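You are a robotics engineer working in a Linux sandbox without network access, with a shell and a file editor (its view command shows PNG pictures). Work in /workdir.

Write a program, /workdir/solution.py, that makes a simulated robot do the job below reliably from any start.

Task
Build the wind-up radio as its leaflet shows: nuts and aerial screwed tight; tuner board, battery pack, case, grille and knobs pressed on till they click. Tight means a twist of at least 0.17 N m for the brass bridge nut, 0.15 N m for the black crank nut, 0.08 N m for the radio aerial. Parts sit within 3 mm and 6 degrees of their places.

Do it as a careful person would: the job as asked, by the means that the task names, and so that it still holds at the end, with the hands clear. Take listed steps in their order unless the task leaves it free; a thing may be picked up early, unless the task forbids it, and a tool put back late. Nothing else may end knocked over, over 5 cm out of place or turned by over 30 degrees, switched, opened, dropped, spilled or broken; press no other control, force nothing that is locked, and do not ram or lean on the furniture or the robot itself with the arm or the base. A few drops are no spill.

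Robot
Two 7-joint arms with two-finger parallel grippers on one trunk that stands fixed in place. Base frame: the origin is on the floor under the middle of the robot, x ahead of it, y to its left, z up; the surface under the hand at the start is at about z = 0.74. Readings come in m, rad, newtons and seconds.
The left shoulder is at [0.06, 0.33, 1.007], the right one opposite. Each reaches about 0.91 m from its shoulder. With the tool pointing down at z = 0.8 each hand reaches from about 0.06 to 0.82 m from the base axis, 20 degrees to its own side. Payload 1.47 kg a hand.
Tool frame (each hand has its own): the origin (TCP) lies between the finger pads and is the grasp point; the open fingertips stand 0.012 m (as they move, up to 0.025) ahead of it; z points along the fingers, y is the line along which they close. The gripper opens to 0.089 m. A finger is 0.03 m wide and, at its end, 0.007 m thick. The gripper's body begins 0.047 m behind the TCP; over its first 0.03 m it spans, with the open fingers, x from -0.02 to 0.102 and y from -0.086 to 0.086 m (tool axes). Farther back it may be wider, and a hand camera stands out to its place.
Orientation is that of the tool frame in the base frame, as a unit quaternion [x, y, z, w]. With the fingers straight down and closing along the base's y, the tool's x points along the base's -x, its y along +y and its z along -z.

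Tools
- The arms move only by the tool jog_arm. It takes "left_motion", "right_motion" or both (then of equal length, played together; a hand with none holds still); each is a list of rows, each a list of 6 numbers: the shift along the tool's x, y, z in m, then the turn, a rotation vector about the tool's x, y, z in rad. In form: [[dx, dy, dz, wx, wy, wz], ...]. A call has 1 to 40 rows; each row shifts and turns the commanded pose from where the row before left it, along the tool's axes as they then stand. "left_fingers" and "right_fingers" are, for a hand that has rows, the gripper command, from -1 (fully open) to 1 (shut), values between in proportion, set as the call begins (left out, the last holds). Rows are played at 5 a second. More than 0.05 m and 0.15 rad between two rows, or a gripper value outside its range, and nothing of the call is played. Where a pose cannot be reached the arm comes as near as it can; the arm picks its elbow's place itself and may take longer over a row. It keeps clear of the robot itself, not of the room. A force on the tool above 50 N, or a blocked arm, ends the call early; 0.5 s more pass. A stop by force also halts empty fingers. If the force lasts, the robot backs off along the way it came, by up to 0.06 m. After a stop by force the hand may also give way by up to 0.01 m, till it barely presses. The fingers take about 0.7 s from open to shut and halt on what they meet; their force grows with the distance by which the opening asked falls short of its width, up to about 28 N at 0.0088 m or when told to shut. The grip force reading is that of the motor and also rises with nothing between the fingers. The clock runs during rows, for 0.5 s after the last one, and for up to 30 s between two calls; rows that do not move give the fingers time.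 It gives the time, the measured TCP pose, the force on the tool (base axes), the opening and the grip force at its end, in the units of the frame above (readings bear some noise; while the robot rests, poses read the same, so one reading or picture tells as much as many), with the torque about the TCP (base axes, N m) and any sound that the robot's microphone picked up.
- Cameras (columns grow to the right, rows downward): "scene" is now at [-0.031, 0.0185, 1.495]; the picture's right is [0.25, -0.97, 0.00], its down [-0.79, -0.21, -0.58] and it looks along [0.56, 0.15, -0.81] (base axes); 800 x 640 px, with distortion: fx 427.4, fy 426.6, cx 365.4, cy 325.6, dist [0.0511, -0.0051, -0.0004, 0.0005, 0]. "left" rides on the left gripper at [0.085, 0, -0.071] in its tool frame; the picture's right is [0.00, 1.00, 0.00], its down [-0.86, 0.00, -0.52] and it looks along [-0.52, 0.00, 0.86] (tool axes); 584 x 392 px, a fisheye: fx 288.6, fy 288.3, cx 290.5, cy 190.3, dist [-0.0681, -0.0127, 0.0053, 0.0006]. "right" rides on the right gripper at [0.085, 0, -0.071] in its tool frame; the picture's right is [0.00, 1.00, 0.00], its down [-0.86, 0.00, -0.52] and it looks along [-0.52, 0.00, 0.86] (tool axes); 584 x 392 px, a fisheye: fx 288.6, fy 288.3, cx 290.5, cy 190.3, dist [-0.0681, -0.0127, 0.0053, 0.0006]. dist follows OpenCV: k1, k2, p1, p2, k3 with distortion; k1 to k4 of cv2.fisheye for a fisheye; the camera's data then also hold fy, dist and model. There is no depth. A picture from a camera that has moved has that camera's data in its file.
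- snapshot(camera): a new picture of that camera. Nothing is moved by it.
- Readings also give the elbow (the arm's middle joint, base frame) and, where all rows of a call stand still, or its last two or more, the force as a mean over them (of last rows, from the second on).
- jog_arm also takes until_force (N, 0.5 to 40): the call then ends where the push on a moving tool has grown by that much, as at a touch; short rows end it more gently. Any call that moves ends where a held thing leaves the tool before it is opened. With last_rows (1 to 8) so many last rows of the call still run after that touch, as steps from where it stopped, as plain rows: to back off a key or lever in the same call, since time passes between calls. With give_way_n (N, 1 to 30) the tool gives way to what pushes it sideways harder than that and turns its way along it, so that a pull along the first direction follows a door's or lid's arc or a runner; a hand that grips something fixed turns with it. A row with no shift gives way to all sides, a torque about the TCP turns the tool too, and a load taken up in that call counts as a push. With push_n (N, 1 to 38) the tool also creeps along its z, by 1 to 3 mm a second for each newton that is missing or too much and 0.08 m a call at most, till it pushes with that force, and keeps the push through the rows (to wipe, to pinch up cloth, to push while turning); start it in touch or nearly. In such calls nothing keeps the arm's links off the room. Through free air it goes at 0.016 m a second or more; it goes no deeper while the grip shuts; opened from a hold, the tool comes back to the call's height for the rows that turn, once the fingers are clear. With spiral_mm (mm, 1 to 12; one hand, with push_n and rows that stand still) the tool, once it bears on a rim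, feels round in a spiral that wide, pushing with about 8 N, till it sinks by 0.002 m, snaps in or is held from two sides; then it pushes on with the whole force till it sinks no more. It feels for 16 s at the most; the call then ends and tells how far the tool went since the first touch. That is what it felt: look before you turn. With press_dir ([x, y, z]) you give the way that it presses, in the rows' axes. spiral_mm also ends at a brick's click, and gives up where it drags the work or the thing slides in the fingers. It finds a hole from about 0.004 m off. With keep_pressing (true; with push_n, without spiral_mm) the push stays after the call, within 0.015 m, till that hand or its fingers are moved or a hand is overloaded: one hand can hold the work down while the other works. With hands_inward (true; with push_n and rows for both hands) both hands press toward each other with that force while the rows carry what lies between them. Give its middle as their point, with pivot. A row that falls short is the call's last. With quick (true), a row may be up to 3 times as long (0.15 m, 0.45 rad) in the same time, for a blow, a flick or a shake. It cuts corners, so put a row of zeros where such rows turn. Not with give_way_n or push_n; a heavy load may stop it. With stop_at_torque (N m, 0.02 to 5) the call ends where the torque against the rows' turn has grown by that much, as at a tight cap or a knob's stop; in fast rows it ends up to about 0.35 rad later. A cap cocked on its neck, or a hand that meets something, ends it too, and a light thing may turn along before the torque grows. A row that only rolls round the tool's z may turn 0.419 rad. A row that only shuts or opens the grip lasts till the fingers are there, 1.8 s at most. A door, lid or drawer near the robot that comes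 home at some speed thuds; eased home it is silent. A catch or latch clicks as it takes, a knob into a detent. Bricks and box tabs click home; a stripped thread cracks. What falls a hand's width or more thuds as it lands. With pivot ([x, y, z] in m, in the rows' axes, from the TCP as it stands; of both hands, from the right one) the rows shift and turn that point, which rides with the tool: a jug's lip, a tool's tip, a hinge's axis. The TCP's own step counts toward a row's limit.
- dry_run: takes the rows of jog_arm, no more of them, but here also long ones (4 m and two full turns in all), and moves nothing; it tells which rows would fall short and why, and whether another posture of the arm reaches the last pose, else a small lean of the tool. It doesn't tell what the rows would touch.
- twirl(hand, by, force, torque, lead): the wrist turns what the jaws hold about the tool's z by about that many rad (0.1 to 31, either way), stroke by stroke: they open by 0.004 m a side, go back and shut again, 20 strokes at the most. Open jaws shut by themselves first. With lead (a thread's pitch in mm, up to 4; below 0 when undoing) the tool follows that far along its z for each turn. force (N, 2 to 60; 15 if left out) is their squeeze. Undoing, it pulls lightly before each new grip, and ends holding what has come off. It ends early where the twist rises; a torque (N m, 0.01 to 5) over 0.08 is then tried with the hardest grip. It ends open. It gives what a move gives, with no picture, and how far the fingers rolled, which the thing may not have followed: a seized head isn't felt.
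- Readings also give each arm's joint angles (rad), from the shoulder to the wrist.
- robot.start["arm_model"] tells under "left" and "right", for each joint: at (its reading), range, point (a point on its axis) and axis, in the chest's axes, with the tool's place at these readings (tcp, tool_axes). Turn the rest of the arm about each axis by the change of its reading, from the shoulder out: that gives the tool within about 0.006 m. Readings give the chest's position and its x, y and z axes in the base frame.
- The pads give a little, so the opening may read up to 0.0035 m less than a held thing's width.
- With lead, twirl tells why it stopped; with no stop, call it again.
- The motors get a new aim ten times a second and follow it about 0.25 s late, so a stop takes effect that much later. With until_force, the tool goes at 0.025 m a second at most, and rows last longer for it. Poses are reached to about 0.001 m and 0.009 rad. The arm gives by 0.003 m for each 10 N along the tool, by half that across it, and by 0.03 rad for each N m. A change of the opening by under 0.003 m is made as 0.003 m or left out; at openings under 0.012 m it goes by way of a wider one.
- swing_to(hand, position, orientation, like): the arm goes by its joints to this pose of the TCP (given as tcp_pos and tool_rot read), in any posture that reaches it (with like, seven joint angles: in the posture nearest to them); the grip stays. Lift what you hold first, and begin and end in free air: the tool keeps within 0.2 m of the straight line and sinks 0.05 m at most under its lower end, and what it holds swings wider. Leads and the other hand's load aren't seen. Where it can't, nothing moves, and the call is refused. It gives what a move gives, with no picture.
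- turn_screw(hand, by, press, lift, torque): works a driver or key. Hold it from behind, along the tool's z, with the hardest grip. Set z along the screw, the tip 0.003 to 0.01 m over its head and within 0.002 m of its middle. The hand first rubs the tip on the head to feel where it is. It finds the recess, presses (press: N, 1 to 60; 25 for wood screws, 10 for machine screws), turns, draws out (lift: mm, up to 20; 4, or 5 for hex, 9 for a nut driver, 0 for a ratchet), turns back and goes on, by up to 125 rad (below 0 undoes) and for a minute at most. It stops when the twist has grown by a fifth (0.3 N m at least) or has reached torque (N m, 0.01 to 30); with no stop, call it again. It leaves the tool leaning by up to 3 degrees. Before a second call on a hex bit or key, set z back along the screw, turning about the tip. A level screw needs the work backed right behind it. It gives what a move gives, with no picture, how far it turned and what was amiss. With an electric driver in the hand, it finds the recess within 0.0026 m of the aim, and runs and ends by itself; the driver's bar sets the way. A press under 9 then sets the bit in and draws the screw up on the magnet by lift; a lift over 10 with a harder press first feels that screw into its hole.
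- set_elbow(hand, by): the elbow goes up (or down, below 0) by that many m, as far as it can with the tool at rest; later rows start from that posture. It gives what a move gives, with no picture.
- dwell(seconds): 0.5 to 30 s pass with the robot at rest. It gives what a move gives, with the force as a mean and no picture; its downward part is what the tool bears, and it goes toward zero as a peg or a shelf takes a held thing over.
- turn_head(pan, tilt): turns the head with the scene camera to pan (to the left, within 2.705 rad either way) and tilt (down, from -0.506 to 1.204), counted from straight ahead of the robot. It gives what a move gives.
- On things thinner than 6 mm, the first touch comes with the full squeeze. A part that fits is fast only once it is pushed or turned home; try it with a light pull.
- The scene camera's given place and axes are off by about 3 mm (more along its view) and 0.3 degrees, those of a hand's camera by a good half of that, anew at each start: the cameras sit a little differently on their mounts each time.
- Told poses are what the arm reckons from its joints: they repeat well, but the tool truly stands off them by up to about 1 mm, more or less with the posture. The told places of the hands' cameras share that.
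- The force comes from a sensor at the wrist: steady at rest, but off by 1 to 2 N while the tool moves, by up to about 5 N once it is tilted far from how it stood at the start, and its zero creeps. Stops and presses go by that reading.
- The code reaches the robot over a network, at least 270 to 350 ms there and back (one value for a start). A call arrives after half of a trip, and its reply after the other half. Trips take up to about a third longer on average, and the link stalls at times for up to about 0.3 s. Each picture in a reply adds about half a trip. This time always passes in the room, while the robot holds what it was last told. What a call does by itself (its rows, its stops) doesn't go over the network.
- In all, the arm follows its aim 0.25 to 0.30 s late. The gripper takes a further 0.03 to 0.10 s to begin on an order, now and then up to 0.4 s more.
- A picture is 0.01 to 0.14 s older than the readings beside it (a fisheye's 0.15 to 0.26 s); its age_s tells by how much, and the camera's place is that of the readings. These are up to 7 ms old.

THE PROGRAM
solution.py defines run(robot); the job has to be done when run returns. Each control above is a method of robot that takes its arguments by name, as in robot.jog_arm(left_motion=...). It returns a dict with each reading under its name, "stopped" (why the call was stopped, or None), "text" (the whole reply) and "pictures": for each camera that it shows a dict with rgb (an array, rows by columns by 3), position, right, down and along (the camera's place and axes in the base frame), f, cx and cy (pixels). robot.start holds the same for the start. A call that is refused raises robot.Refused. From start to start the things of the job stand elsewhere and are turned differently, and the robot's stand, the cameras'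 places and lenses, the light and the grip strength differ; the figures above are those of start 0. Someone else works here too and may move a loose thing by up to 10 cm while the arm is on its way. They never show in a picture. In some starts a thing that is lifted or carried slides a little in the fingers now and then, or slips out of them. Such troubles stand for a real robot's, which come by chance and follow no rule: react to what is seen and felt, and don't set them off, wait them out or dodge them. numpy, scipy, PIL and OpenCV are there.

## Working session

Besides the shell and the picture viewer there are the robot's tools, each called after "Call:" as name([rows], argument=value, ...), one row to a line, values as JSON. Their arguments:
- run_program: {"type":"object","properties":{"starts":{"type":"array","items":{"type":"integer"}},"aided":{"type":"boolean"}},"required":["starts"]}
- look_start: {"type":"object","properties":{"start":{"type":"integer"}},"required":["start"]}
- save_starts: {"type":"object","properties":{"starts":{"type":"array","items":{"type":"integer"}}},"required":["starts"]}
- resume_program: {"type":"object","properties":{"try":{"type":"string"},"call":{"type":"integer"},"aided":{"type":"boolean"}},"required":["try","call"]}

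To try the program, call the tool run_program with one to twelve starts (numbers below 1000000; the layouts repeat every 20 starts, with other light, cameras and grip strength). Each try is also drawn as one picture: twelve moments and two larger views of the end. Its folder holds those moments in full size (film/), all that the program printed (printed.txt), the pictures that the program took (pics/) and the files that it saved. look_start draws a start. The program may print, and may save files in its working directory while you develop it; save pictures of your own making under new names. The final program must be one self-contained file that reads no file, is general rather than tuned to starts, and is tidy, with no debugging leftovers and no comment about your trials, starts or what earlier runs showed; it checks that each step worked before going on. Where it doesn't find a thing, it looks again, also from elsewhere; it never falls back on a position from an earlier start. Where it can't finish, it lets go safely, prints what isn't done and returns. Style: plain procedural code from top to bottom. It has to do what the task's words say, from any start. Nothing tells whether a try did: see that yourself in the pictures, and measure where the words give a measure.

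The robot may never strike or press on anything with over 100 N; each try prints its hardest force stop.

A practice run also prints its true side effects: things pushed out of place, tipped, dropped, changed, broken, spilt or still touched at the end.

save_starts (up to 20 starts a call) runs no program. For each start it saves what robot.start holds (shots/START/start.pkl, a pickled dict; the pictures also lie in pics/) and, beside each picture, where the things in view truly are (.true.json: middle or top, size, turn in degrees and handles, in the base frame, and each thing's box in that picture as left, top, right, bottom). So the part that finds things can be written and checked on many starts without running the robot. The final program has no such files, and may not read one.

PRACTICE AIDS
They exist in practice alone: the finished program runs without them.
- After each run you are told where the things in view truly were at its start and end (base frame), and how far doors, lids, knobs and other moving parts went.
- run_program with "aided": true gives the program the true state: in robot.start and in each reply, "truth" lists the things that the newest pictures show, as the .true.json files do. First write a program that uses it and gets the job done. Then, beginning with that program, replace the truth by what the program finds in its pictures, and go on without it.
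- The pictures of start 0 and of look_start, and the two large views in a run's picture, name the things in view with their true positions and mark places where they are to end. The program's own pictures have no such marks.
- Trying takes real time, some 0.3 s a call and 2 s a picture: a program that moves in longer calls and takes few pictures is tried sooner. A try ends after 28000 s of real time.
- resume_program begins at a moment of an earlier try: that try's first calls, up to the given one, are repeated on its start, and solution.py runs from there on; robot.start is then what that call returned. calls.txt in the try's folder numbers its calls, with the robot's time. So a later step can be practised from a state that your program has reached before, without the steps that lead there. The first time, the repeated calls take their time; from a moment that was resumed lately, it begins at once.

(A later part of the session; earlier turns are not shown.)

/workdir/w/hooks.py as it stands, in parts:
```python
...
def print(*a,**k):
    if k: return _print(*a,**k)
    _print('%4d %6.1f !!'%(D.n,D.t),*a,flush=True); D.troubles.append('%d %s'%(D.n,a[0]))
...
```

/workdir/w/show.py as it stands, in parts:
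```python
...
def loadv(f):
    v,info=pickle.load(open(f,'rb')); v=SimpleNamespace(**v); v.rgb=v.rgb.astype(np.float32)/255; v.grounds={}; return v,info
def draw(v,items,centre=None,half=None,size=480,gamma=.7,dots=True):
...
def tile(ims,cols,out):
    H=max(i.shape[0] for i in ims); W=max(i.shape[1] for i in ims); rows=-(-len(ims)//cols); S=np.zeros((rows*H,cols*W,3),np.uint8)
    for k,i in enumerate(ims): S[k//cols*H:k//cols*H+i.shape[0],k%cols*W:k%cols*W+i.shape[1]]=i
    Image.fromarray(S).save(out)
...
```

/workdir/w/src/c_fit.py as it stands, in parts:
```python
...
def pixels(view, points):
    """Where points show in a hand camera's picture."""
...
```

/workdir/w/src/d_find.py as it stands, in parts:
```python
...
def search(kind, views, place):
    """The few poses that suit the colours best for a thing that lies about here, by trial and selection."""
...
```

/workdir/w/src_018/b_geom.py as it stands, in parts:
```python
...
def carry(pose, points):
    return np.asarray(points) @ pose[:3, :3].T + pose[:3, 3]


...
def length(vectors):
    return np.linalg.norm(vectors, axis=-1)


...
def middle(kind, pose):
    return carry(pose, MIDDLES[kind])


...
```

```bash
cd /workdir/w; for s in 45 57; do echo -- $s; sed -n '/==== 12 case/,/==== end case/p' ../runs/021_start$s/log.txt | grep -v dry_run | head -n -14 | tail -12 | cut -c1-200; done; grep -A3 -B1 "^71[45] " ../runs/021_start45/calls.txt | head; echo; for d in ../runs/018_start* ../runs/021_start*; do sed -n '/==== 12 case/,/==== end case/p' $d/log.txt | grep -E 'until_force=(26|33)|snap' | cut -c12-150; done
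```

```text
-- 45
 696 1279.5  . jog_arm left motion=2 [540.4  94.  887.2] F [0.1, -0.3, -2.6] Tz 0.08 w20.8 
 698 1281.0 load case 0.50 [4.33 4.42 4.42] [-0. -0. -0.] [-0.  0.  0.]
 698 1281.0 radio 0.43 [0. 0. 0.] [0. 0. 0.]
 699 1283.2  . jog_arm left motion=1 [540.4  93.6 884.5] F [0.0, 0.1, -2.6] Tz 0.08 w20.8 
 699 1283.2 height 44.3
 700 1286.4  . jog_arm left motion=6 until_force=4.0 [539.7  92.6 842.6] F [-0.2, -1.9, -1.7] Tz 0.07 w20.8 stopped in row 6 (left hand): touch
 700 1286.4 height 2.5
 700 1286.4 height 2.5
 701 1289.6  . jog_arm left motion=13 until_force=26 [540.2  92.  842.1] F [-2.4, -1.8, 0.9] Tz 0.11 w20.8 stopped in row 12 (left hand): touch
 702 1291.4  . jog_arm left motion=1 fingers=0.324 [540.2  92.1 842.3] F [-0.3, -0.1, 0.0] Tz 0.08 w30.4 
 703 1292.7  . jog_arm left motion=2 [540.2  94.1 868.6] F [-0.2, 0.0, 0.0] Tz 0.08 w30.4 
 705 1294.1 radio 0.50 [-1.  -0.9  0.3] [-0.  -0.  -0.1]
-- 57
 687 1313.3  . jog_arm left motion=23 [621.9 153.3 906.1] F [-1.4, -0.5, -1.6] Tz 0.0 w20.7 
 689 1314.8 load case 0.47 [4.24 4.54 4.54] [ 0.2  0.1 -0.4] [-0.   0.1  0. ]
 689 1314.8 radio 0.41 [0. 0. 0.] [0. 0. 0.]
 690 1317.4  . jog_arm left motion=2 [622.7 153.6 885. ] F [-1.2, -0.4, -1.7] Tz 0.01 w20.7 
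 690 1317.4 height 44.5
 691 1320.4  . jog_arm left motion=6 until_force=4.0 [622.6 153.3 843.8] F [-1.7, -0.4, -1.3] Tz 0.01 w20.7 stopped in row 6 (left hand): touch
 691 1320.4 height 3.3
 691 1320.4 height 3.3
 692 1323.7  . jog_arm left motion=13 until_force=26 [622.7 153.8 843.1] F [-3.8, 0.6, 2.2] Tz 0.0 w20.7 stopped in row 12 (left hand): touch
 693 1325.5  . jog_arm left motion=1 fingers=0.324 [622.5 153.9 843.2] F [-1.0, -0.7, 0.8] Tz 0.01 w30.4 
 694 1326.8  . jog_arm left motion=2 [622.6 152.7 869. ] F [-1.2, -0.3, 0.7] Tz 0.0 w30.4 
 696 1328.3 radio 0.40 [-1.4  0.5  0.3] [0.  0.  0.4]
713 1306.7 s jog_arm
714 1308.4 s jog_arm
715 1311.5 s jog_arm
716 1313.1 s jog_arm
717 1314.6 s jog_arm
718 1316.0 s dwell

  . jog_arm left motion=13 until_force=26 [608.1 213.  841.6] F [-1.7, -2.1, -1.4] Tz -0.09 w20.8 heard: snap | stopped in row 12 (left han
  . jog_arm left motion=13 until_force=26 [635.7 165.  841.4] F [-1.5, 0.9, -0.9] Tz -0.14 w20.8 heard: snap | stopped in row 13 (left hand
  . jog_arm left motion=12 until_force=26 [501.6  69.9 841.1] F [-0.6, -2.2, -0.5] Tz -0.07 w20.8 heard: snap | stopped in row 11 (left han
  . jog_arm left motion=12 until_force=26 [585.8 193.  846.3] F [-1.4, 1.0, -1.4] Tz 0.08 w20.8 heard: snap | hardest press of base, trunk 
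  . jog_arm left motion=13 until_force=26 [535.4  49.8 842.1] F [-2.0, 0.4, -1.6] Tz 0.14 w20.9 heard: snap | stopped in row 10 (left hand)
  . jog_arm left motion=13 until_force=26 [540.2  92.  842.1] F [-2.4, -1.8, 0.9] Tz 0.11 w20.8 stopped in row 12 (left hand): touch
  . jog_arm left motion=11 until_force=33 [540.5  91.8 854.6] F [-9.1, 4.3, 20.5] Tz 0.15 w0.0 
  . jog_arm left motion=13 until_force=26 [481.4  53.  841.7] F [-0.9, 0.2, -3.9] Tz 0.01 w20.8 heard: snap | stopped in row 9 (left hand):
  . jog_arm left motion=12 until_force=26 [588.4 126.  841.1] F [-0.3, 3.4, -1.2] Tz -0.19 w20.8 heard: snap | stopped in row 11 (left hand
  . jog_arm left motion=13 until_force=26 [533.7 129.1 841.2] F [-1.1, 0.6, -3.1] Tz 0.24 w20.8 heard: snap | stopped in row 10 (left hand)
  . jog_arm left motion=13 until_force=26 [532.  140.  841.3] F [4.7, -0.2, -1.9] Tz 0.16 w20.8 heard: snap | stopped in row 12 (left hand)
  . jog_arm left motion=13 until_force=26 [622.7 153.8 843.1] F [-3.8, 0.6, 2.2] Tz 0.0 w20.7 stopped in row 12 (left hand): touch
  . jog_arm left motion=11 until_force=33 [623.1 154.5 855.7] F [-11.0, 3.3, 19.7] Tz -0.02 w0.0 
  . jog_arm left motion=13 until_force=26 [535.8  50.  841. ] F [-1.0, 1.6, 0.7] Tz 0.14 w20.8 heard: snap | stopped in row 11 (left hand):
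  . jog_arm left motion=12 until_force=26 [584.5 151.2 841.3] F [-2.4, 2.2, -2.0] Tz -0.03 w20.8 heard: snap | stopped in row 10 (left hand
  . jog_arm left motion=12 until_force=26 [462.4 121.1 841.5] F [-1.5, 1.0, -2.4] Tz 0.18 w20.9 heard: snap | stopped in row 9 (left hand):
```

```bash
cd /workdir/w; cat src/a_models.py
```

```text
"""Builds the wind-up radio of the leaflet.

Every part is known as a few simple solids. The hand cameras find the parts by colour and fit the solids to their
edges. A part that lies badly is laid down afresh until it can be taken the way it goes in; it is then set over its
place by sight, put in by feel, and looked at again before the next one is begun.
"""
import functools
import itertools
import re
from types import SimpleNamespace

import cv2
import numpy as np
from scipy.ndimage import maximum_filter1d
from scipy.spatial.transform import Rotation

MM = 0.001
TABLE = 0.74
UP = np.array([0.0, 0.0, 1.0])

# ---------------------------------------------------------------------------------------------------- the things

# How each stuff looks beside the table top, from lit to shaded, all in hundredths: a shade's share, its brightness,
# redness and blueness (see shades), and how much its brightness and its hue vary.
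COLOURS = {
    "table": [(70, 12, 0, 0, 5, 1), (17, 1, 1, -1, 7, 2), (9, -14, 3, -3, 10, 2),
              (4, -38, 4, -6, 14, 2), (1, -77, 6, -14, 18, 3)],
    "room": [(10, -40, 25, 6, 14, 6), (15, -41, -17, -1, 15, 3), (22, -70, 45, -4, 15, 5),
             (15, -71, -5, 13, 31, 3), (12, -129, 11, -6, 38, 17), (26, -199, 2, -1, 6, 4)],
    "wood": [(33, 12, 6, -10, 8, 2), (53, -3, 9, -13, 9, 2), (14, -51, 14, -21, 21, 4)],
    "paper": [(38, 40, -10, 19, 10, 2), (41, -14, -13, 10, 29, 8), (21, -81, -48, 14, 12, 7)],
    "teal": [(27, -26, -41, 17, 16, 6), (34, -42, -62, 20, 11, 4), (39, -106, -44, 2, 21, 8)],
    "blue": [(21, 17, -58, 48, 14, 6), (63, -71, -68, 63, 29, 5), (15, -99, -48, 51, 25, 8)],
    "red": [(18, -16, 59, 8, 11, 7), (19, -40, 83, 3, 11, 6), (33, -56, 104, -5, 9, 5),
            (31, -117, 109, -12, 29, 12)],
    "orange": [(28, -11, 35, -25, 7, 5), (23, -26, 46, -40, 8, 6), (20, -45, 56, -57, 14, 8),
               (29, -116, 69, -56, 21, 11)],
    "yellow": [(22, 5, 4, -49, 8, 4), (33, -4, 7, -65, 9, 5), (23, -11, 8, -87, 8, 6),
               (22, -72, 20, -89, 37, 13)],
    "lime": [(17, 3, -38, -24, 8, 7), (31, -17, -51, -44, 9, 6), (32, -33, -66, -64, 8, 6),
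             (20, -102, -48, -73, 32, 14)],
    "green": [(21, -65, -35, -22, 18, 10), (21, -91, -60, -41, 12, 7), (18, -130, -27, -37, 33, 11),
              (40, -136, -62, -54, 14, 8)],
    "white": [(14, 37, -9, 16, 9, 2), (59, 20, -5, 10, 10, 2), (14, -20, -2, 3, 16, 3),
              (13, -68, 5, -13, 22, 5)],
    "cream": [(28, 46, -10, 16, 8, 2), (45, 32, -8, 12, 9, 2), (27, -10, -4, 2, 19, 4)],
    "brass": [(9, 34, -5, -18, 12, 8), (17, -6, 6, -41, 27, 7), (23, -48, 16, -59, 26, 5),
              (26, -81, 22, -76, 23, 6), (25, -89, 28, -94, 14, 6), (6, -160, 28, -35, 25, 14)],
    "steel": [(17, 20, -9, 15, 29, 4), (24, -39, 4, -12, 17, 4), (26, -42, -2, 1, 37, 4),
              (11, -82, 5, -20, 33, 7), (22, -160, -3, 5, 24, 5)],
    "grey": [(42, -22, -9, 18, 35, 3), (28, -70, -6, 10, 37, 4), (30, -98, -1, -4, 46, 6)],
    "black": [(39, -100, -4, 13, 25, 3), (25, -134, -2, 5, 22, 4), (19, -167, 9, -13, 22, 7),
              (18, -184, -6, 1, 12, 7)],
    "slate": [(78, -88, -7, 15, 22, 2), (15, -126, -4, 9, 22, 3), (7, -151, 3, -3, 33, 5)],
    "hole": [(18, -54, 11, -15, 45, 6), (53, -92, -6, 13, 33, 3), (30, -162, -4, 1, 38, 7)],
}
STUFFS = list(COLOURS)


def disc(stuff, radius, z0, z1, x=0, y=0, top_radius=None):
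    """An upright cylinder or cone, given in mm."""
    return [0, x * MM, y * MM, z0 * MM, z1 * MM, radius * MM, (top_radius or radius) * MM, STUFFS.index(stuff)]


def block(stuff, length, width, z0, z1, x=0, y=0):
    """A box, given in mm."""
    return [1, x * MM, y * MM, z0 * MM, z1 * MM, length * MM / 2, width * MM / 2, STUFFS.index(stuff)]


def bore(radius, z0, z1, x=0, y=0):
    """A hole, as a plug that just shows on the faces at z0 and z1."""
    return disc("hole", radius, z0 - 0.05, z1 + 0.05, x, y)


# Each in its own frame: the origin under its middle, z up as it sits in the radio.
SHAPES = {kind: np.array(solids, np.float32) for kind, solids in {
    "chassis": [block("slate", 241, 153, 0, 11.7),
                block("slate", 230.5, 3, 11.7, 18.5, y=69.6), block("slate", 230.5, 3, 11.7, 18.5, y=-69.6),
                block("slate", 3, 136.2, 11.7, 18.5, x=113.7), block("slate", 3, 136.2, 11.7, 18.5, x=-113.7),
                disc("steel", 2.6, 11.7, 64.5, -92, 35), disc("steel", 2.6, 11.7, 111, -50, 35),
                disc("steel", 2.6, 11.7, 54.5, -15, 35), disc("steel", 2.6, 11.7, 54.5, 15, 35),
                disc("steel", 2.6, 11.7, 64.5, 74, 35),
                disc("grey", 17.4, 11.7, 21.5, 41.2, 35), bore(14.4, 11.7, 21.5, 41.2, 35),
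                disc("grey", 19.9, 11.7, 21.5, -68, -35), bore(16.4, 11.7, 21.5, -68, -35),
                disc("grey", 5.3, 11.7, 23.7, -14, -46), disc("grey", 2.5, 23.7, 32.5, -14, -46),
                disc("grey", 5.3, 11.7, 23.7, 20, -23), disc("grey", 2.5, 23.7, 32.5, 20, -23),
                disc("grey", 5.3, 11.7, 23.7, 54, -46), disc("grey", 2.5, 23.7, 32.5, 54, -46),
                block("grey", 22, 36, 11.7, 27.7, 94, -35), block("hole", 15.4, 29.4, 12, 27.75, 94, -35)],
    "case": [block("teal", 238, 150, 0, 62.7), block("black", 76, 20, 62.7, 78, 16, 16.5),
             block("paper", 71, 17, 77, 78.05, 16, 16.5),
             disc("teal", 25, 62.7, 69, -68, -35), bore(21.7, 62, 69, -68, -35), bore(8.9, 62, 62.7, -50, 35),
             bore(4.6, 62, 62.7, -3, -31), bore(4.6, 62, 62.7, 43, -31),
             disc("steel", 8, 62.7, 74, 98, 45), bore(4.8, 65, 74, 98, 45)],
    "rack": [block("wood", 270, 180, 0, 14.3), bore(16.8, 5, 14.3, 95, -18),
             disc("wood", 2.5, 14.3, 27.5, -100, -22), disc("wood", 2.5, 14.3, 27.5, -45, -22),
             disc("wood", 2.5, 14.3, 27.5, -95, 48), disc("wood", 2.5, 14.3, 27.5, -20, 48),
             disc("wood", 2.5, 14.3, 27.5, 45, 48),
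             block("wood", 10, 28, 14.3, 26, -90, -72), block("wood", 10, 28, 14.3, 26, 30, -72)],
    "leaflet": [block("paper", 424, 320, 0, 3)],
    "bridge": [block("blue", 190, 26, 0, 6), bore(3.2, 0, 6, -83), bore(8.5, 0, 6, -41), bore(3.2, 0, 6, -6),
               bore(3.2, 0, 6, 24), bore(3.2, 0, 6, 83)],
    "tuner": [block("green", 83.4, 37.6, 0, 2.9), bore(3.3, 0, 2.9, -34, -11), bore(3.3, 0, 2.9, 0, 12),
              bore(3.3, 0, 2.9, 34, -11), block("white", 19.6, 21, 2.9, 19.6, -23, 4), disc("steel", 8.4, 2.9, 17.6, 23, 4),
              disc("brass", 2.7, 19.6, 61.3, -23, 4), disc("brass", 2.7, 17.6, 61.3, 23, 4),
              block("black", 17, 7.2, 2.9, 4.5, 0, -9)],
    "battery": [block("lime", 13.6, 27.6, 0.3, 49.5), disc("steel", 2.7, 49, 49.8, y=-7), disc("steel", 2.7, 49, 49.8, y=7)],
    "red gear": [disc("red", 6.8, 0, 14.5), disc("red", 8.2, 14.5, 24), disc("red", 18.8, 24, 32.7), bore(3.1, 0, 32.7)],
    "knob": [disc("orange", 12.4, 0, 14.2), disc("orange", 12.4, 14.2, 15.8, top_radius=11), bore(3.5, 0, 10)],
    "grille": [disc("white", 28.8, 0, 11.2), disc("white", 28.8, 11.2, 12.8, top_radius=28), bore(25.3, 0, 10)],
    "drum": [disc("grey", 25.9, 0, 12), disc("brass", 7.7, 12, 80), bore(3, 0, 80)],
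    "speaker": [disc("black", 16, 0, 20), disc("steel", 12.8, 20, 41.7, top_radius=26.7), disc("steel", 27.7, 41.7, 48.3),
                disc("black", 24.5, 47, 48.35)],
    "crank": [disc("yellow", 12, 0, 8.3), bore(3.2, 0, 8.3), block("yellow", 45.5, 13.4, 0, 8.4, x=32.8),
              disc("black", 7.8, 8.4, 26.6, x=48.2), disc("black", 7.8, 26.6, 29.6, x=48.2, top_radius=5)],
    "cream gear": [disc("cream", 8.7, 0, 15), disc("cream", 21.3, 15, 24), disc("cream", 6.3, 24, 34.2),
                   bore(3.2, 0, 34.2)],
    "aerial": [disc("brass", 2.8, 0, 10), disc("black", 7.7, 10, 31), disc("steel", 2.7, 31, 84), disc("steel", 2, 84, 101),
               disc("steel", 2.8, 101, 105.5)],
    "dynamo": [disc("black", 12, 0, 2.6, top_radius=13.6), disc("steel", 13.6, 2.6, 21.7), disc("brass", 7.2, 21.7, 32.2)],
    "spacer": [disc("white", 7.9, 0, 34.6), bore(3.4, 0, 34.6)],
    "brass nut": [disc("brass", 6.9, 0, 3), disc("brass", 11.6, 3, 14.2), bore(3.1, 0, 14.2)],
    "black nut": [disc("black", 12.1, 0, 15), disc("black", 12.1, 15, 16.3, top_radius=10.9), bore(3, 0, 10)],
}.items()}
```

```bash
cd /workdir/w; cat > t41.py <<'E'
import re,glob,sys
for d in sorted(sum([glob.glob(f'/workdir/runs/{r}_start*') for r in sys.argv[1:]],[])):
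    t=open(d+'/log.txt').read(); out=[]
    for m in re.finditer(r'==== (\d+) (battery|tuner|case|knob|grille)\n(.*?)==== end \w+ (\w+)',t,re.S):
        s=''
        for l in m[3].split('\n'):
            snd=re.findall(r'heard: ([\w, ]+)',l); f=re.search(r'until_force=(2\d|3\d)|push_n=(\d+)',l)
            if f or snd and 'thud' not in snd[0]:
                s+='(%s%s%s)'%((f[1] or 'p'+f[2]) if f else '-',' '+snd[0].strip() if snd else '',' r'+re.search(r'in row (\d+)',l)[1] if 'in row' in l else '')
        out.append(m[2][0]+s)
    print(d.split('/')[-1][:12].replace('start',''),' '.join(out))
E
python3 t41.py 016 017 018 021
```

```text
016_5 
017_5 
018_0 b
018_10 
018_12 b(26 snap) t(26 snap r13) c(26 snap r12) k(p8)(p1)(p8)(p1)(p8 r6)(p1)(26 snap r13) k(26 snap r13) g(26 snap)
018_2 
018_3 b(p8)(p1)(p8)(p1)(p8 r6)(p1)(26 r16)(33)(33)(33)(33)(- snap)(33) t(26 snap) c(26 snap r13) k(26 snap) k(26 snap r12) g(26 snap)
018_4 b
018_6 b(26 snap r18) t(26 snap r13) c(26 snap r11) k(26 snap) k(26 snap) g(26 snap r12)
018_8 b(26 r11)(33) t(26 snap r13) c(26 snap r10) k(26 snap r12) k(26 snap r13) g(26 snap r12)
021_41 b(26 snap r18) t(26 snap r12) c(26 snap r10) k(p8)(p1)(p8)(p1)(26 snap) k(26 snap) g(26 snap r13)
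021_45 b(26 snap r18) t(26 snap) c(26 r12)(33) k(26 snap r13) k(26 snap r12) g(26)(33)
021_47 
021_51 b(p8)(p1)(26 r15)(33)(33)(33)(33)(33)(33)(33)(33)(33)(33)(33)(33 snap) t(26 snap r11) c(26 snap r9) k(p8)(p1)(26 snap) k(p8)(p1)(p8)(p1)(26 r12)(33 snap) g(26 snap)
021_53 b(p8)(p1)(26 snap) t(26 snap r12) c(26 snap r11) k(26 snap) k(26 snap r13) g(26 snap r10)
021_54 b(26 snap r17) t(p8)(p1)(26 snap r13) c(26 snap r10) k(26 snap) k(p8)(p1)(p8)(p1)(p8 r6)(p1)(26 snap) g(26 r12)(33 snap r11)
021_55 b(26 snap r19) t(26 snap r13) c(26 snap r12) k(26 snap r10) k(26 snap r13) g(26 r13)(33 snap)
021_56 
021_57 b(p8)(p1)(26 snap) t(26 snap r13) c(26 r12)(33) k(26 snap) k(p8)(p1)(26 snap) g(p8)(p1)(26 r14)(33 snap)
021_58 b(p8)(p1)(p8)(p1)(26 snap r15) t(26 snap r12) c(26 snap r11) k(26 snap) k(26 snap) g(26 snap r12)
021_59 b(26 snap r19) t(26 snap) c(26 snap r10) k(26 snap) k(p8)(p1)(p8)(p1)(26 snap r12) g(26 snap)
021_69 b(26 r10)(33) t(p8)(p1)(26 snap r11) c(26 snap r9) k(p8)(p1)(p8)(p1)(26 snap r13) k(26 snap r10) g(26 snap r12)
```

```bash
cd /workdir/w; sec(){ sed -n "/==== [0-9]* $2/,/==== end $2/p" ../runs/$1/log.txt | grep -v -E 'dry_run|swing_to' | cut -c1-175 | sed 's/jog_arm //; s/motion=/m/; s/until_force/uf/; s/stopped in //; s/(left hand)//;s/(right hand)//'; }; echo 69; sec 021_start69 battery | tail -22; echo 8;  sec 018_start8 battery | tail -20; echo 41; sec 021_start41 battery | tail -12
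```

```text
69
 556  943.7  . right m1 [410.7  52.  825.3] F [0.8, -0.1, 0.1] Tz -0.09 w28.7 
 556  943.7 height 20.5
 557  945.9  . right m4 uf=4.0 [410.9  51.6 806.4] F [0.0, -0.4, 0.7] Tz 0.0 w28.7 row 4 : touch
 557  945.9 height 1.6
 557  945.9 height 1.6
 558  948.7  . right m12 uf=26 [411.3  51.8 806.3] F [-0.2, -0.9, 0.9] Tz -0.03 w28.7 row 10 : touch
 559  949.9  . right m1 fingers=0.144 [411.1  51.9 806.2] F [0.5, -0.2, 0.5] Tz -0.06 w38.0 
 560  951.1  . right m2 [410.6  66.8 822.6] F [0.3, -0.4, 0.7] Tz -0.04 w38.0 
 562  952.4 radio 0.32 [ 0.4 -0.1  0.5] [-0.  -0.1  0.2]
 562  952.4 refit battery[411.  27. 779.] tilt0 c0.8 s0.69 [0.  0.  1.5]
 563  955.0  . right m1 fingers=1.0 [410.5  66.8 822.8] F [0.4, -0.4, 0.3] Tz -0.05 w0.0 
 564  956.8  . right m4 [400.2  53.5 939.4] F [0.8, -0.1, 0.3] Tz -0.08 w0.0 
 568  962.8  . right m5 [409.8  27.1 844.6] F [0.4, -0.3, 0.7] Tz 0.0 w0.0 
 570  964.1 radio 0.60 [-1.4  0.8  0.4] [-0.1  0.  -0.4]
 571  966.0  . right m1 [411.7  28.1 838.9] F [0.4, -0.4, 0.3] Tz 0.0 w0.0 
 572  967.2  . right m2 uf=4.0 [411.2  28.2 838.8] F [0.3, -0.4, 0.3] Tz 0.0 w0.0 
 573  970.3  . right m11 uf=33 [411.4  29.7 827.6] F [-3.1, -2.1, 10.3] Tz -0.04 w0.0 
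 574  971.7  . right m3 [410.9  27.1 846.7] F [0.6, -0.5, 0.6] Tz -0.01 w0.0 
 575  973.1  . right m1 fingers=-0.126 [411.   27.1 846.6] F [0.6, -0.5, 0.6] Tz -0.01 w49.9 
 577  974.4 radio 0.58 [0.3 0.  0.4] [-0.  0. -0.]
 577  974.4 refit battery[411.  28. 776.] tilt0 c1.1 s0.48 [ 0.   0.  -1.4]
 577  974.4 ==== end battery True 182s
8
 621 1118.1  . left m4 uf=4.0 [535.   81.1 801.5] F [1.7, 0.5, -0.2] Tz 0.21 w28.8 
 621 1118.1 height -2.3
 621 1118.1 height -2.3
 622 1121.2  . left m11 uf=26 [535.7  80.7 801.1] F [1.9, 1.2, 1.1] Tz 0.27 w28.8 row 11 : touch
 623 1122.5  . left m1 fingers=0.144 [534.7  81.5 800.4] F [1.9, 0.6, -0.1] Tz 0.22 w38.0 
 624 1123.9  . left m2 [536.4  62.9 815.4] F [1.9, 0.7, -0.2] Tz 0.23 w38.0 
 626 1125.3 radio 0.48 [ 0.2 -0.  -0.1] [0. 0. 0.]
 626 1125.3 refit battery[534. 106. 774.] tilt0 c1.9 s0.39 [-0.1  0.  -3. ]
 627 1127.8  . left m1 fingers=1.0 [536.4  63.1 815.5] F [1.9, 0.7, -0.1] Tz 0.22 w0.0 
 628 1129.5  . left m4 [520.7  72.2 937.3] F [1.9, 0.5, -0.2] Tz 0.23 w0.0 
 631 1135.0  . left m5 [535.6 106.4 844.4] F [0.9, 0.4, -0.1] Tz 0.01 w0.0 
 633 1136.4 radio 0.58 [ 0.3 -0.2 -0.1] [ 0.  -0.   0.1]
 634 1138.3  . left m1 [534.7 105.3 839.4] F [1.1, 0.5, -0.2] Tz 0.01 w0.0 
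 635 1139.6  . left m2 uf=4.0 [534.1 105.8 839.7] F [1.0, 0.5, -0.2] Tz 0.0 w0.0 
 636 1142.8  . left m11 uf=33 [534.8 105.3 825.8] F [-1.3, 1.6, 5.9] Tz -0.01 w0.0 
 637 1144.3  . left m3 [533.6 106.5 848.6] F [0.8, 0.4, -0.1] Tz 0.0 w0.0 
 638 1145.8  . left m1 fingers=-0.126 [533.5 106.3 848.2] F [0.9, 0.5, -0.2] Tz 0.0 w50.4 
 640 1147.1 radio 0.58 [ 0.1  0.2 -0.1] [ 0. -0.  0.]
 640 1147.1 refit battery[535. 106. 775.] tilt0 c1.1 s0.36 [ 0.  -0.1 -2.2]
 640 1147.1 ==== end battery True 89s
41
 460  832.7 radio 0.46 [ 0.1  0.1 -0. ] [-0.  -0.  -0.1]
 461  835.1  . left m1 [482.9 -22.6 826.9] F [-0.5, 0.7, -0.7] Tz 0.1 w28.8 
 461  835.1 height 19.6
 462  836.7  . left m4 uf=4.0 [482.8 -22.7 819.1] F [-0.5, 0.8, 0.2] Tz 0.06 w28.8 row 2 : touch
 462  836.7 height 11.8
 462  836.7 height 11.8
 463  841.1  . left m19 uf=26 [483.4 -23.2 808.1] F [0.5, -1.5, -1.1] Tz 0.11 w28.8 heard: snap | row 18 : touch
 464  842.4  . left m1 fingers=0.144 [483.4 -22.3 807. ] F [-0.4, 0.7, -0.2] Tz 0.09 w37.9 
 465  844.0  . left m3 [483.1  -5.8 837.2] F [-0.3, 1.2, -0.4] Tz 0.07 w37.9 
 467  845.4 radio 0.47 [ 0.2 -0.1 -0.1] [ 0.  -0.   0.1]
 467  845.4 refit battery[483. -46. 777.] tilt0 c1.1 s0.59 [ 0.  -0.  -0.4]
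 467  845.4 ==== end battery True 77s
```

```bash
cd /workdir/w; sec(){ sed -n "/==== [0-9]* $2/,/==== end $2/p" ../runs/$1/log.txt | grep -v -E 'dry_run|swing_to' | cut -c1-175 | sed 's/jog_arm //; s/motion=/m/; s/until_force/uf/; s/stopped in //; s/(left hand)//;s/(right hand)//'; }; echo 51; sec 021_start51 battery | grep -E 'plan|uf=(26|33)|push_n|height|refit' | tail -52; echo 45; sec 021_start45 grille | grep -E 'plan|uf=(26|33)|push_n|height|refit'
```

```text
51
 661 1130.2 plan battery[301. 290. 747.] tilt90 c1.9 s0.34 right cost 12.9  w28 th90 tip[ 3.  0. 36.] pick 0 put 0 tilt90 [0.35 0.19] 13s
 668 1157.3 refit battery[302. 289. 747.] tilt90 c1.9 s0.61 [ 0.9 -1.2 -0.1]
 697 1195.1 plan battery[319. 190. 747.] tilt90 c1.9 s0.33 right cost 4.6  w28 th-30 tip[-10.   0.  27.] pick 60 1s
 707 1209.9 refit battery[319. 191. 747.] tilt90 c2.3 s0.52 [0.3 0.4 0.1]
 722 1233.0 height 19.4
 723 1234.4 height 17.2
 723 1234.4 height 17.2
 724 1236.4  . right m6 push_n=8 press_dir=[0.58 0.   0.82] [404.  157.  806.5] F [-3.1, 0.7, 4.7] Tz 0.01 w28.8 
 725 1238.5  . right m6 push_n=1 press_dir=[0.57 0.   0.82] [404.  156.9 807.1] F [-2.0, 2.2, 0.7] Tz 0.06 w28.8 
 725 1238.5 height 12.0
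 725 1238.5 height 12.0
 726 1239.7 height 9.8
 726 1239.7 height 9.8
 727 1243.4  . right m18 uf=26 [403.8 157.2 802.9] F [-1.1, -1.7, -0.6] Tz 0.07 w28.8 row 15 : touch
 731 1247.4 refit battery[427. 143. 781.] tilt0 c1.5 s0.53 [-0.   0.   3.8]
 742 1264.2  . right m11 uf=33 [427.5 144.5 831.7] F [-1.4, -3.8, 15.0] Tz 0.01 w0.0 
 746 1268.4 refit battery[425. 144. 777.] tilt0 c1.0 s0.31 [-0.   0.   0.1]
 753 1276.3 refit battery[425. 145. 777.] tilt0 c1.2 s0.21 [ 0.  -0.  -0.6]
 761 1288.8  . right m11 uf=33 [428.1 143.6 831.5] F [-1.1, -4.2, 13.2] Tz 0.03 w0.0 
 765 1293.0 refit battery[425. 144. 780.] tilt0 c1.3 s0.27 [-0.   0.   2.6]
 772 1300.4 refit battery[425. 144. 778.] tilt0 c1.3 s0.28 [-0.1  0.1  0.7]
 780 1312.3  . right m11 uf=33 [427.2 144.7 831.3] F [-1.2, -4.5, 12.8] Tz 0.07 w0.0 
 784 1316.5 refit battery[425. 145. 780.] tilt0 c1.5 s0.36 [-0.1  0.1  3.1]
 791 1323.8 refit battery[424. 144. 781.] tilt0 c1.6 s0.33 [-0.1  0.1  3.4]
 799 1335.7  . right m11 uf=33 [427.  144.4 830.8] F [-1.7, -4.6, 13.8] Tz 0.03 w0.0 
 803 1339.8 refit battery[425. 144. 780.] tilt0 c1.6 s0.35 [-0.2  0.1  3.1]
 810 1347.0 refit battery[425. 145. 780.] tilt0 c1.6 s0.40 [-0.1  0.   2.5]
 818 1358.6  . right m11 uf=33 [427.  144.6 830.7] F [-1.8, -4.5, 13.7] Tz 0.05 w0.0 
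 822 1362.8 refit battery[425. 144. 780.] tilt0 c1.5 s0.34 [-0.2  0.1  3.1]
 829 1370.2 refit battery[424. 144. 780.] tilt0 c1.6 s0.36 [-0.2  0.1  3.2]
 837 1382.2  . right m11 uf=33 [427.  144.4 830.6] F [-1.9, -4.5, 13.6] Tz 0.03 w0.0 
 841 1386.3 refit battery[425. 145. 781.] tilt0 c1.6 s0.39 [-0.2  0.1  3.6]
 848 1394.4 refit battery[425. 145. 782.] tilt0 c1.6 s0.32 [-0.2  0.2  4.6]
 856 1406.9  . right m11 uf=33 [426.9 145.  830.9] F [-1.7, -4.7, 14.1] Tz 0.02 w0.0 
 860 1411.1 refit battery[424. 144. 782.] tilt0 c1.7 s0.44 [-0.2  0.1  4.4]
 867 1418.9 refit battery[425. 144. 780.] tilt0 c2.0 s0.49 [-0.5 -0.1  2.5]
 875 1431.3  . right m11 uf=33 [426.4 144.7 830.8] F [-1.8, -5.3, 14.1] Tz 0.04 w0.0 
 879 1435.5 refit battery[425. 144. 782.] tilt0 c1.7 s0.47 [-0.1  0.1  4.7]
 886 1443.1 refit battery[425. 144. 781.] tilt0 c1.9 s0.53 [-0.   0.   3.8]
 894 1455.3  . right m11 uf=33 [426.3 144.5 830.6] F [-2.2, -4.5, 12.7] Tz 0.02 w0.0 
 898 1459.4 refit battery[425. 144. 781.] tilt0 c1.7 s0.48 [ 0. -0.  4.]
 905 1467.4 refit battery[425. 144. 780.] tilt0 c1.7 s0.28 [-0.1  0.1  3.1]
 913 1480.3  . right m11 uf=33 [426.3 145.1 831.1] F [-2.1, -3.6, 14.1] Tz 0.0 w0.0 
 917 1484.4 refit battery[425. 144. 781.] tilt0 c1.7 s0.47 [ 0. -0.  4.]
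 924 1491.8 refit battery[425. 144. 782.] tilt0 c1.8 s0.58 [ 0.  -0.   4.9]
 932 1503.7  . right m11 uf=33 [426.  145.3 830.9] F [-2.4, -3.7, 13.5] Tz 0.0 w0.0 
 936 1507.8 refit battery[425. 144. 781.] tilt0 c1.6 s0.46 [ 0.  -0.   3.6]
 943 1514.9 refit battery[425. 145. 780.] tilt0 c1.9 s0.58 [-0.  -0.   2.8]
 951 1526.5  . right m11 uf=33 [426.3 144.7 827. ] F [-0.9, -3.1, 9.4] Tz 0.01 w0.0 heard: snap
 955 1530.8 refit battery[425. 144. 778.] tilt0 c1.7 s0.44 [-0.   0.1  1. ]
45
 766 1391.3 plan grille[491. 357. 746.] tilt0 c2.0 s0.61 left cost 2.0  w58 th0 tip[0. 0. 4.] pick 0 1s
 773 1403.9 refit grille[491. 357. 746.] tilt0 c1.7 s0.68 [-0.1 -0.1 -0. ]
 785 1423.3 height 9.6
 786 1425.2 height 2.7
 786 1425.2 height 2.7
 787 1428.8  . left m13 uf=26 [554.6   6.3 837.8] F [-7.1, 3.4, 19.1] Tz 0.12 w57.6 
 791 1433.7 refit grille[554.   7. 824.] tilt0 c2.1 s0.74 [ 0.1 -0.   2.4]
 799 1446.8  . left m11 uf=33 [554.6   6.4 853. ] F [-6.2, 3.7, 18.1] Tz 0.1 w0.0 
 803 1451.2 refit grille[554.   7. 823.] tilt0 c2.2 s0.59 [-0.1  0.2  1.6]
```

```bash
cd /workdir/w; cat > t42.py <<'E'
from show import *
import re
ims=[]
for run in sys.argv[1:]:
    t=open(f'../runs/{run}/log.txt').read(); sec=re.search(r'==== 9 battery\n(.*?)==== end battery',t,re.S)[1]
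    n=[int(l.split()[0]) for l in sec.split('\n') if 'refit battery' in l][-1]
    v,i=loadv(glob.glob(f'../runs/{run}/v/{n:04d}_seat0.pkl')[0])
    im=draw(v,[],middle('battery',i['after'])+.012*UP,.035,300); cv2.putText(im,run,(4,14),0,.5,(255,255,255),1); ims.append(im)
tile(ims,5,'a.png')
E
python3 t42.py 021_start69 018_start8 021_start41 021_start51 021_start45 021_start53 021_start54 021_start55 021_start58 021_start59
```

```text
(no output)
```

View /workdir/w/a.png

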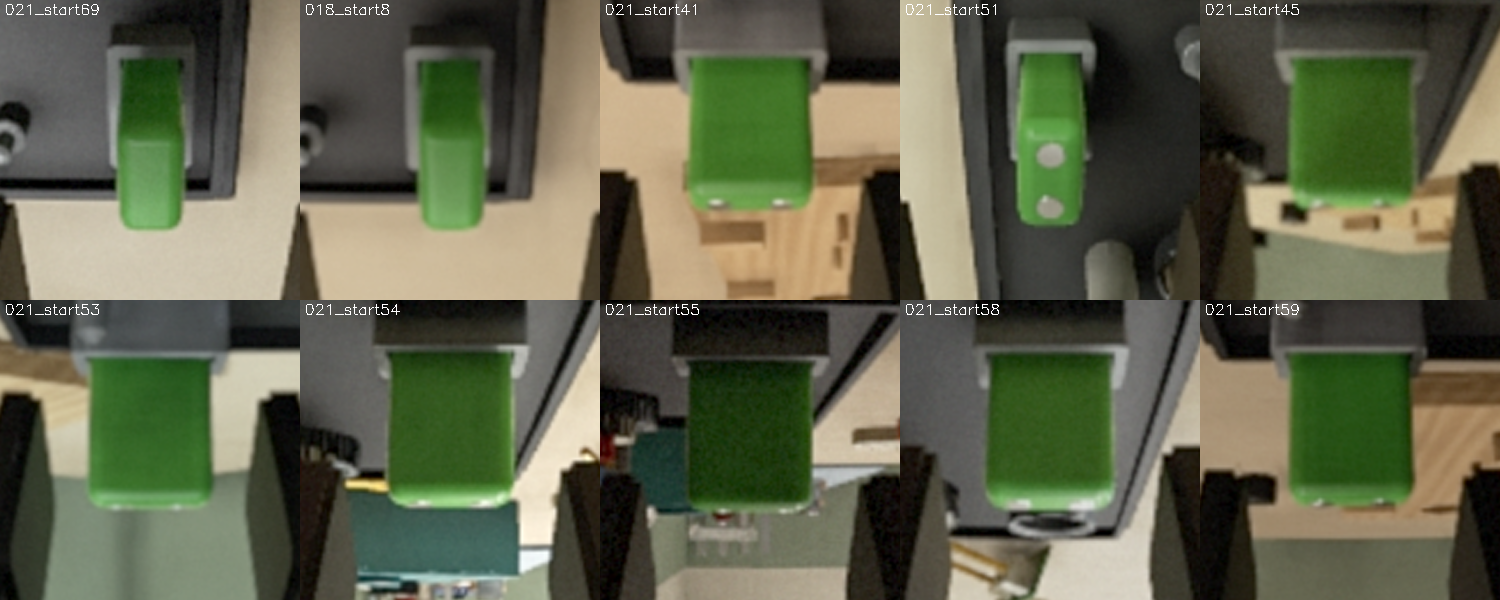

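```bash
cd /workdir/w; sec(){ sed -n "/==== [0-9]* $2/,/==== end $2/p" ../runs/$1/log.txt | grep -v -E 'dry_run|swing_to|jog_arm|radio|height' | cut -c1-200; }; echo 69; sec 021_start69 battery | head -24; echo 8;  sec 018_start8 battery | head -20; ls ../runs/021_start69/v | awk -F_ '$1>460 && $1<560' | tr '\n' ' '
```

```text
69
 457  792.1 ==== 9 battery
 457  792.1 examine [0.32 0.13 0.75] 0.05
 477  821.2 recognised battery[315. 131. 747.] tilt90 c2.0 s0.36?; missing []
 477  821.2 plan battery[315. 131. 747.] tilt90 c2.0 s0.36 left cost 6.1  w28 th-40 tip[-8.  0. 36.] pick 50 1s
 485  838.7 refit battery[315. 128. 747.] tilt90 c2.3 s0.52 [-0.2 -3.2  0.1]
 492  846.5 !! battery: the hand found no way
 496  850.9 load battery 0.57 [4.22 4.91 4.75] [-2.2  0.2  0.3] [ 0.   1.7 -0. ]
 500  858.1 examine [0.32 0.13 0.75] 0.05
 520  887.7 recognised battery[317. 128. 747.] tilt90 c2.2 s0.33?; missing []
 520  887.7 examine [0.32 0.13 0.75] 0.05
 536  909.9 recognised battery[316. 127. 747.] tilt90 c2.1 s0.35?; missing []
 536  909.9 plan battery[316. 127. 747.] tilt90 c2.1 s0.35 right cost 5.2  w28 th-40 tip[-8.  0. 36.] pick 50 1s
 544  925.9 refit battery[316. 130. 747.] tilt90 c2.4 s0.42 [ 0.4  2.7 -0. ]
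 552  937.8 load battery 0.61 [3.56 4.2  4.2 ] [-1.   0.1 -0.7] [ 0.   1.7 -0. ]
 555  941.5 load battery 0.63 [3.7  4.05 4.05] [ 0. -0. -0.] [ 0.   0.1 -0. ]
 562  952.4 refit battery[411.  27. 779.] tilt0 c0.8 s0.69 [0.  0.  1.5]
 577  974.4 refit battery[411.  28. 776.] tilt0 c1.1 s0.48 [ 0.   0.  -1.4]
 577  974.4 ==== end battery True 182s
8
 585 1057.8 ==== 9 battery
 585 1057.8 examine [0.54 0.38 0.75] 0.05
 604 1088.0 recognised battery[543. 375. 747.] tilt90 c2.2 s0.37?; missing []
 604 1088.0 plan battery[543. 375. 747.] tilt90 c2.2 s0.37 left w28 th50 tip[-6.  0. 35.] pick -40 1s
 611 1100.3 refit battery[541. 375. 746.] tilt90 c1.5 s0.42 [-2.  -0.8 -0.2]
 619 1113.3 load battery 0.33 [2.92 3.06 3.14] [-0.6 -0.3 -0.1] [-0.  -0.2 -0.1]
 626 1125.3 refit battery[534. 106. 774.] tilt0 c1.9 s0.39 [-0.1  0.  -3. ]
 640 1147.1 refit battery[535. 106. 775.] tilt0 c1.1 s0.36 [ 0.  -0.1 -2.2]
 640 1147.1 ==== end battery True 89s
0477_look0.pkl 0477_look1.pkl 0477_look2.pkl 0485_pick0.pkl 0520_look0.pkl 0520_look1.pkl 0520_look2.pkl 0536_look0.pkl 0536_look1.pkl 0536_look2.pkl 0544_pick0.pkl 0552_radio.pkl 0555_radio.pkl 
```

```bash
cd /workdir/w; cat > t43.py <<'E'
from show import *
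ims=[]
for run,n in (('021_start69',477),('021_start69',520),('021_start69',536),('018_start8',604)):
    for k in range(3):
        v,i=loadv(f'../runs/{run}/v/{n:04d}_look{k}.pkl'); P=[P for kk,P in i['things'] if kk=='battery'][0]
        im=draw(v,[],middle('battery',P),.04,300); c=pixels(v,middle('battery',P)); h=.04/length(middle('battery',P)-v.eye)*v.focus[0]
        p=(pixels(v,carry(P,[0,0,.056]))-c+h)*150/h; cv2.circle(im,(int(p[0]),int(p[1])),4,(255,0,255),-1); cv2.putText(im,f'{run} {n}',(4,14),0,.5,(255,255,255),1); ims.append(im)
tile(ims,6,'a.png')
E
python3 t43.py
```

```text
(no output)
```

View /workdir/w/a.png

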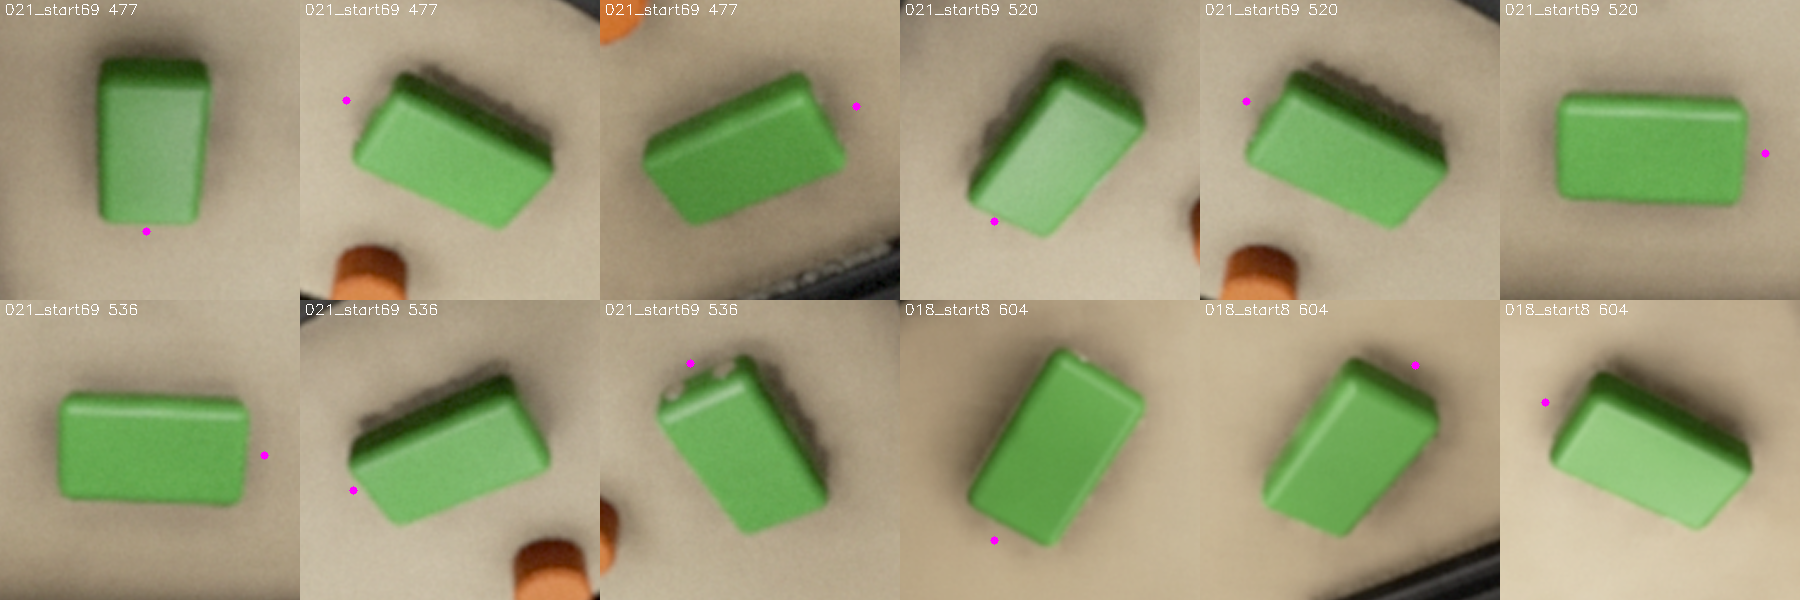

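```bash
cd /workdir/w; cat src/b_geom.py | sed -n 1,164p | grep -n -A12 -E '^def (sample|pixels|in_picture|unhidden|make_view)' | cut -c1-170 | head -80
```

```text
(no output)
```

```bash
cd /workdir/w; cat src/c_fit.py
```

```text
# ---------------------------------------------------------------------------------------------------- seeing


def pixels(view, points):
    """Where points show in a hand camera's picture."""
    local = (points - view.eye) @ view.axes.T
    aside = np.hypot(local[..., 0], local[..., 1]) + 1e-12
    angle = np.arctan2(aside, local[..., 2])
    bent = angle * np.polyval([*view.dist[::-1], 1], angle * angle)
    return local[..., :2] * (bent / aside)[..., None] * view.focus + view.centre


def sight_lines(view, places):
    """The directions in which these places of the picture lie."""
    flat = (places - view.centre) / view.focus
    bent = angle = np.minimum(length(flat) + 1e-12, 1.1)
    for _ in range(8):
        angle = bent / np.polyval([*view.dist[::-1], 1], angle * angle)
    return np.concatenate([unit(flat) * np.sin(angle)[..., None], np.cos(angle)[..., None]], -1) @ view.axes


def in_picture(view, places):
    high, wide = view.rgb.shape[:2]
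    return ((places[..., 1] > 4) & (places[..., 1] < high - 5) & (length(places - view.centre) < wide / 2 - 12))


def sample(image, places):
    places = places.astype(np.float32).reshape(len(places), -1, 2)
    return cv2.remap(image, places[..., 0], places[..., 1], cv2.INTER_LINEAR, borderMode=cv2.BORDER_REPLICATE)


def unhidden(view, points, screens, slack=0.3 * MM):
    """Which points no screen (solids and their pose) hides from the camera."""
    distance = length(points - view.eye)
    lines = (points - view.eye) / distance[:, None]
    seen = np.ones(len(points), bool)
    for solids, pose in screens:
        seen &= cast_at(solids, pose, view.eye, lines)[0] > distance - slack
    return seen


def find_edges(view, solids, pose, screens, reach):
    """For the solids' edges in sight: the points, the normals in the picture, how far along them (px) the picture's
    own edges lie, and how clear those are (0 to 1)."""
    step = 3 * length(pose[:3, 3] - view.eye) / view.focus[0]
    points, directions = edges(solids, step, carry(inverse(pose), view.eye))
    points, directions = carry(pose, points), directions @ pose[:3, :3].T
    keep = in_picture(view, pixels(view, points))
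    keep[keep] = unhidden(view, points[keep], [(solids, pose), *screens])
    points, directions = points[keep], directions[keep]
    if len(points) == 0:
        return points, points[:, :2], points[:, 0], points[:, 0]
    places = pixels(view, points)
    along = unit(pixels(view, points + 1e-4 * directions) - places)
    normals = along[:, ::-1] * [1, -1]
    offsets = np.arange(-reach - 1.5, reach + 1.6, 0.5)
    profile = sum(sample(view.rgb, (places + aside * along)[:, None] + offsets[:, None] * normals[:, None])
                  for aside in (-1, 0, 1)) / 3
    change = length(profile[:, 4:] - profile[:, :-4])
    peak = (change[:, 1:-1] >= change[:, :-2]) & (change[:, 1:-1] > change[:, 2:])
    merit = peak * np.sqrt(change[:, 1:-1]) * np.exp(-(offsets[3:-3] / reach) ** 2)
    best, rows = merit.argmax(1) + 1, np.arange(len(points))
    before, top, after = (change[rows, best + i] for i in (-1, 0, 1))
    gap = offsets[best + 2] + np.clip(0.25 * (after - before) / (2 * top - before - after + 1e-9), -0.25, 0.25)
    return points, normals, gap, (merit.max(1) > 0) * top ** 2 / (top ** 2 + 0.06 ** 2)


def fit(solids, pose, views, spread, screens=(), axes=np.eye(3), reaches=(6, 4, 3, 2, 2)):
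    """Moves the solids till their edges lie on those of the pictures.

    spread tells how far the pose may be off, along and about the given axes. Gives the pose and the share of the
    edges that were found where they should be."""
    pivot = edges(solids, 0.01)[0].mean(0)
    guess, share = pose, 0.0
    for reach in reaches:
        centre, rows, gaps, clarity = carry(pose, pivot), [], [], []
        for view in views:
            points, normals, gap, clear = find_edges(view, solids, pose, [*view.screens, *screens], reach)
            places = pixels(view, points)
            slopes = np.stack([((pixels(view, points + 1e-5 * axis) - places) * normals).sum(1) for axis in np.eye(3)], 1)
            rows.append(np.hstack([slopes @ axes, np.cross(points - centre, slopes) @ axes]) / 1e-5 * spread)
            gaps.append(gap)
            clarity.append(clear)
        rows, gaps, clarity = np.concatenate(rows), np.concatenate(gaps), np.concatenate(clarity)
        if len(gaps) < 12:
            return pose, 0.0
        drift = np.concatenate([(centre - carry(guess, pivot)) @ axes, rotvec(pose @ inverse(guess)) @ axes]) / spread
        step = np.zeros(6)
        for _ in range(5):
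            weight = min(1.0, 40 / len(gaps)) * clarity / (1 + ((gaps - rows @ step) / (reach / 4)) ** 2)
            step = np.linalg.solve(rows.T * weight @ rows + np.eye(6), rows.T * weight @ gaps - drift)
        share = np.mean(clarity * (np.abs(gaps - rows @ step) < 0.8))
        step *= spread
        pose = shifted(turned(pose, axes @ step[3:], centre), axes @ step[:3])
    return pose, share


def make_view(picture, width, offset):
    """A hand camera's picture with all that is needed to measure in it; offset corrects the camera's place."""
    left, _, right = np.linalg.svd(np.array([picture["right"], picture["down"], picture["along"]]))
    tool = frame(picture["position"], (left @ right).T) @ inverse(CAMERA)
    return SimpleNamespace(rgb=picture["rgb"].astype(np.float32) / 255, axes=left @ right, tool=tool,
                           eye=picture["position"] + tool[:3, :3] @ offset, dist=np.array(picture["dist"]),
                           focus=np.array([picture["f"], picture["fy"]]),
                           centre=np.array([picture["cx"], picture["cy"]]) - 0.5,
                           width=width, grounds={}, screens=[(np.vstack([fingers(width), knuckles(width)]), tool)])


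def camera_error(view):
    """How far the camera truly sits from where the view has it (tool axes), by the fingers in its picture."""
    bare = SimpleNamespace(**{**vars(view), "screens": [(knuckles(view.width), view.tool)]})
    pose, _ = fit(fingers(view.width), view.tool, [bare], np.array([3 * MM] * 3 + [1e-5] * 3),
                  reaches=(10, 8, 6, 4, 3, 2, 2))
    return (view.tool[:3, 3] - pose[:3, 3]) @ view.tool[:3, :3]
```

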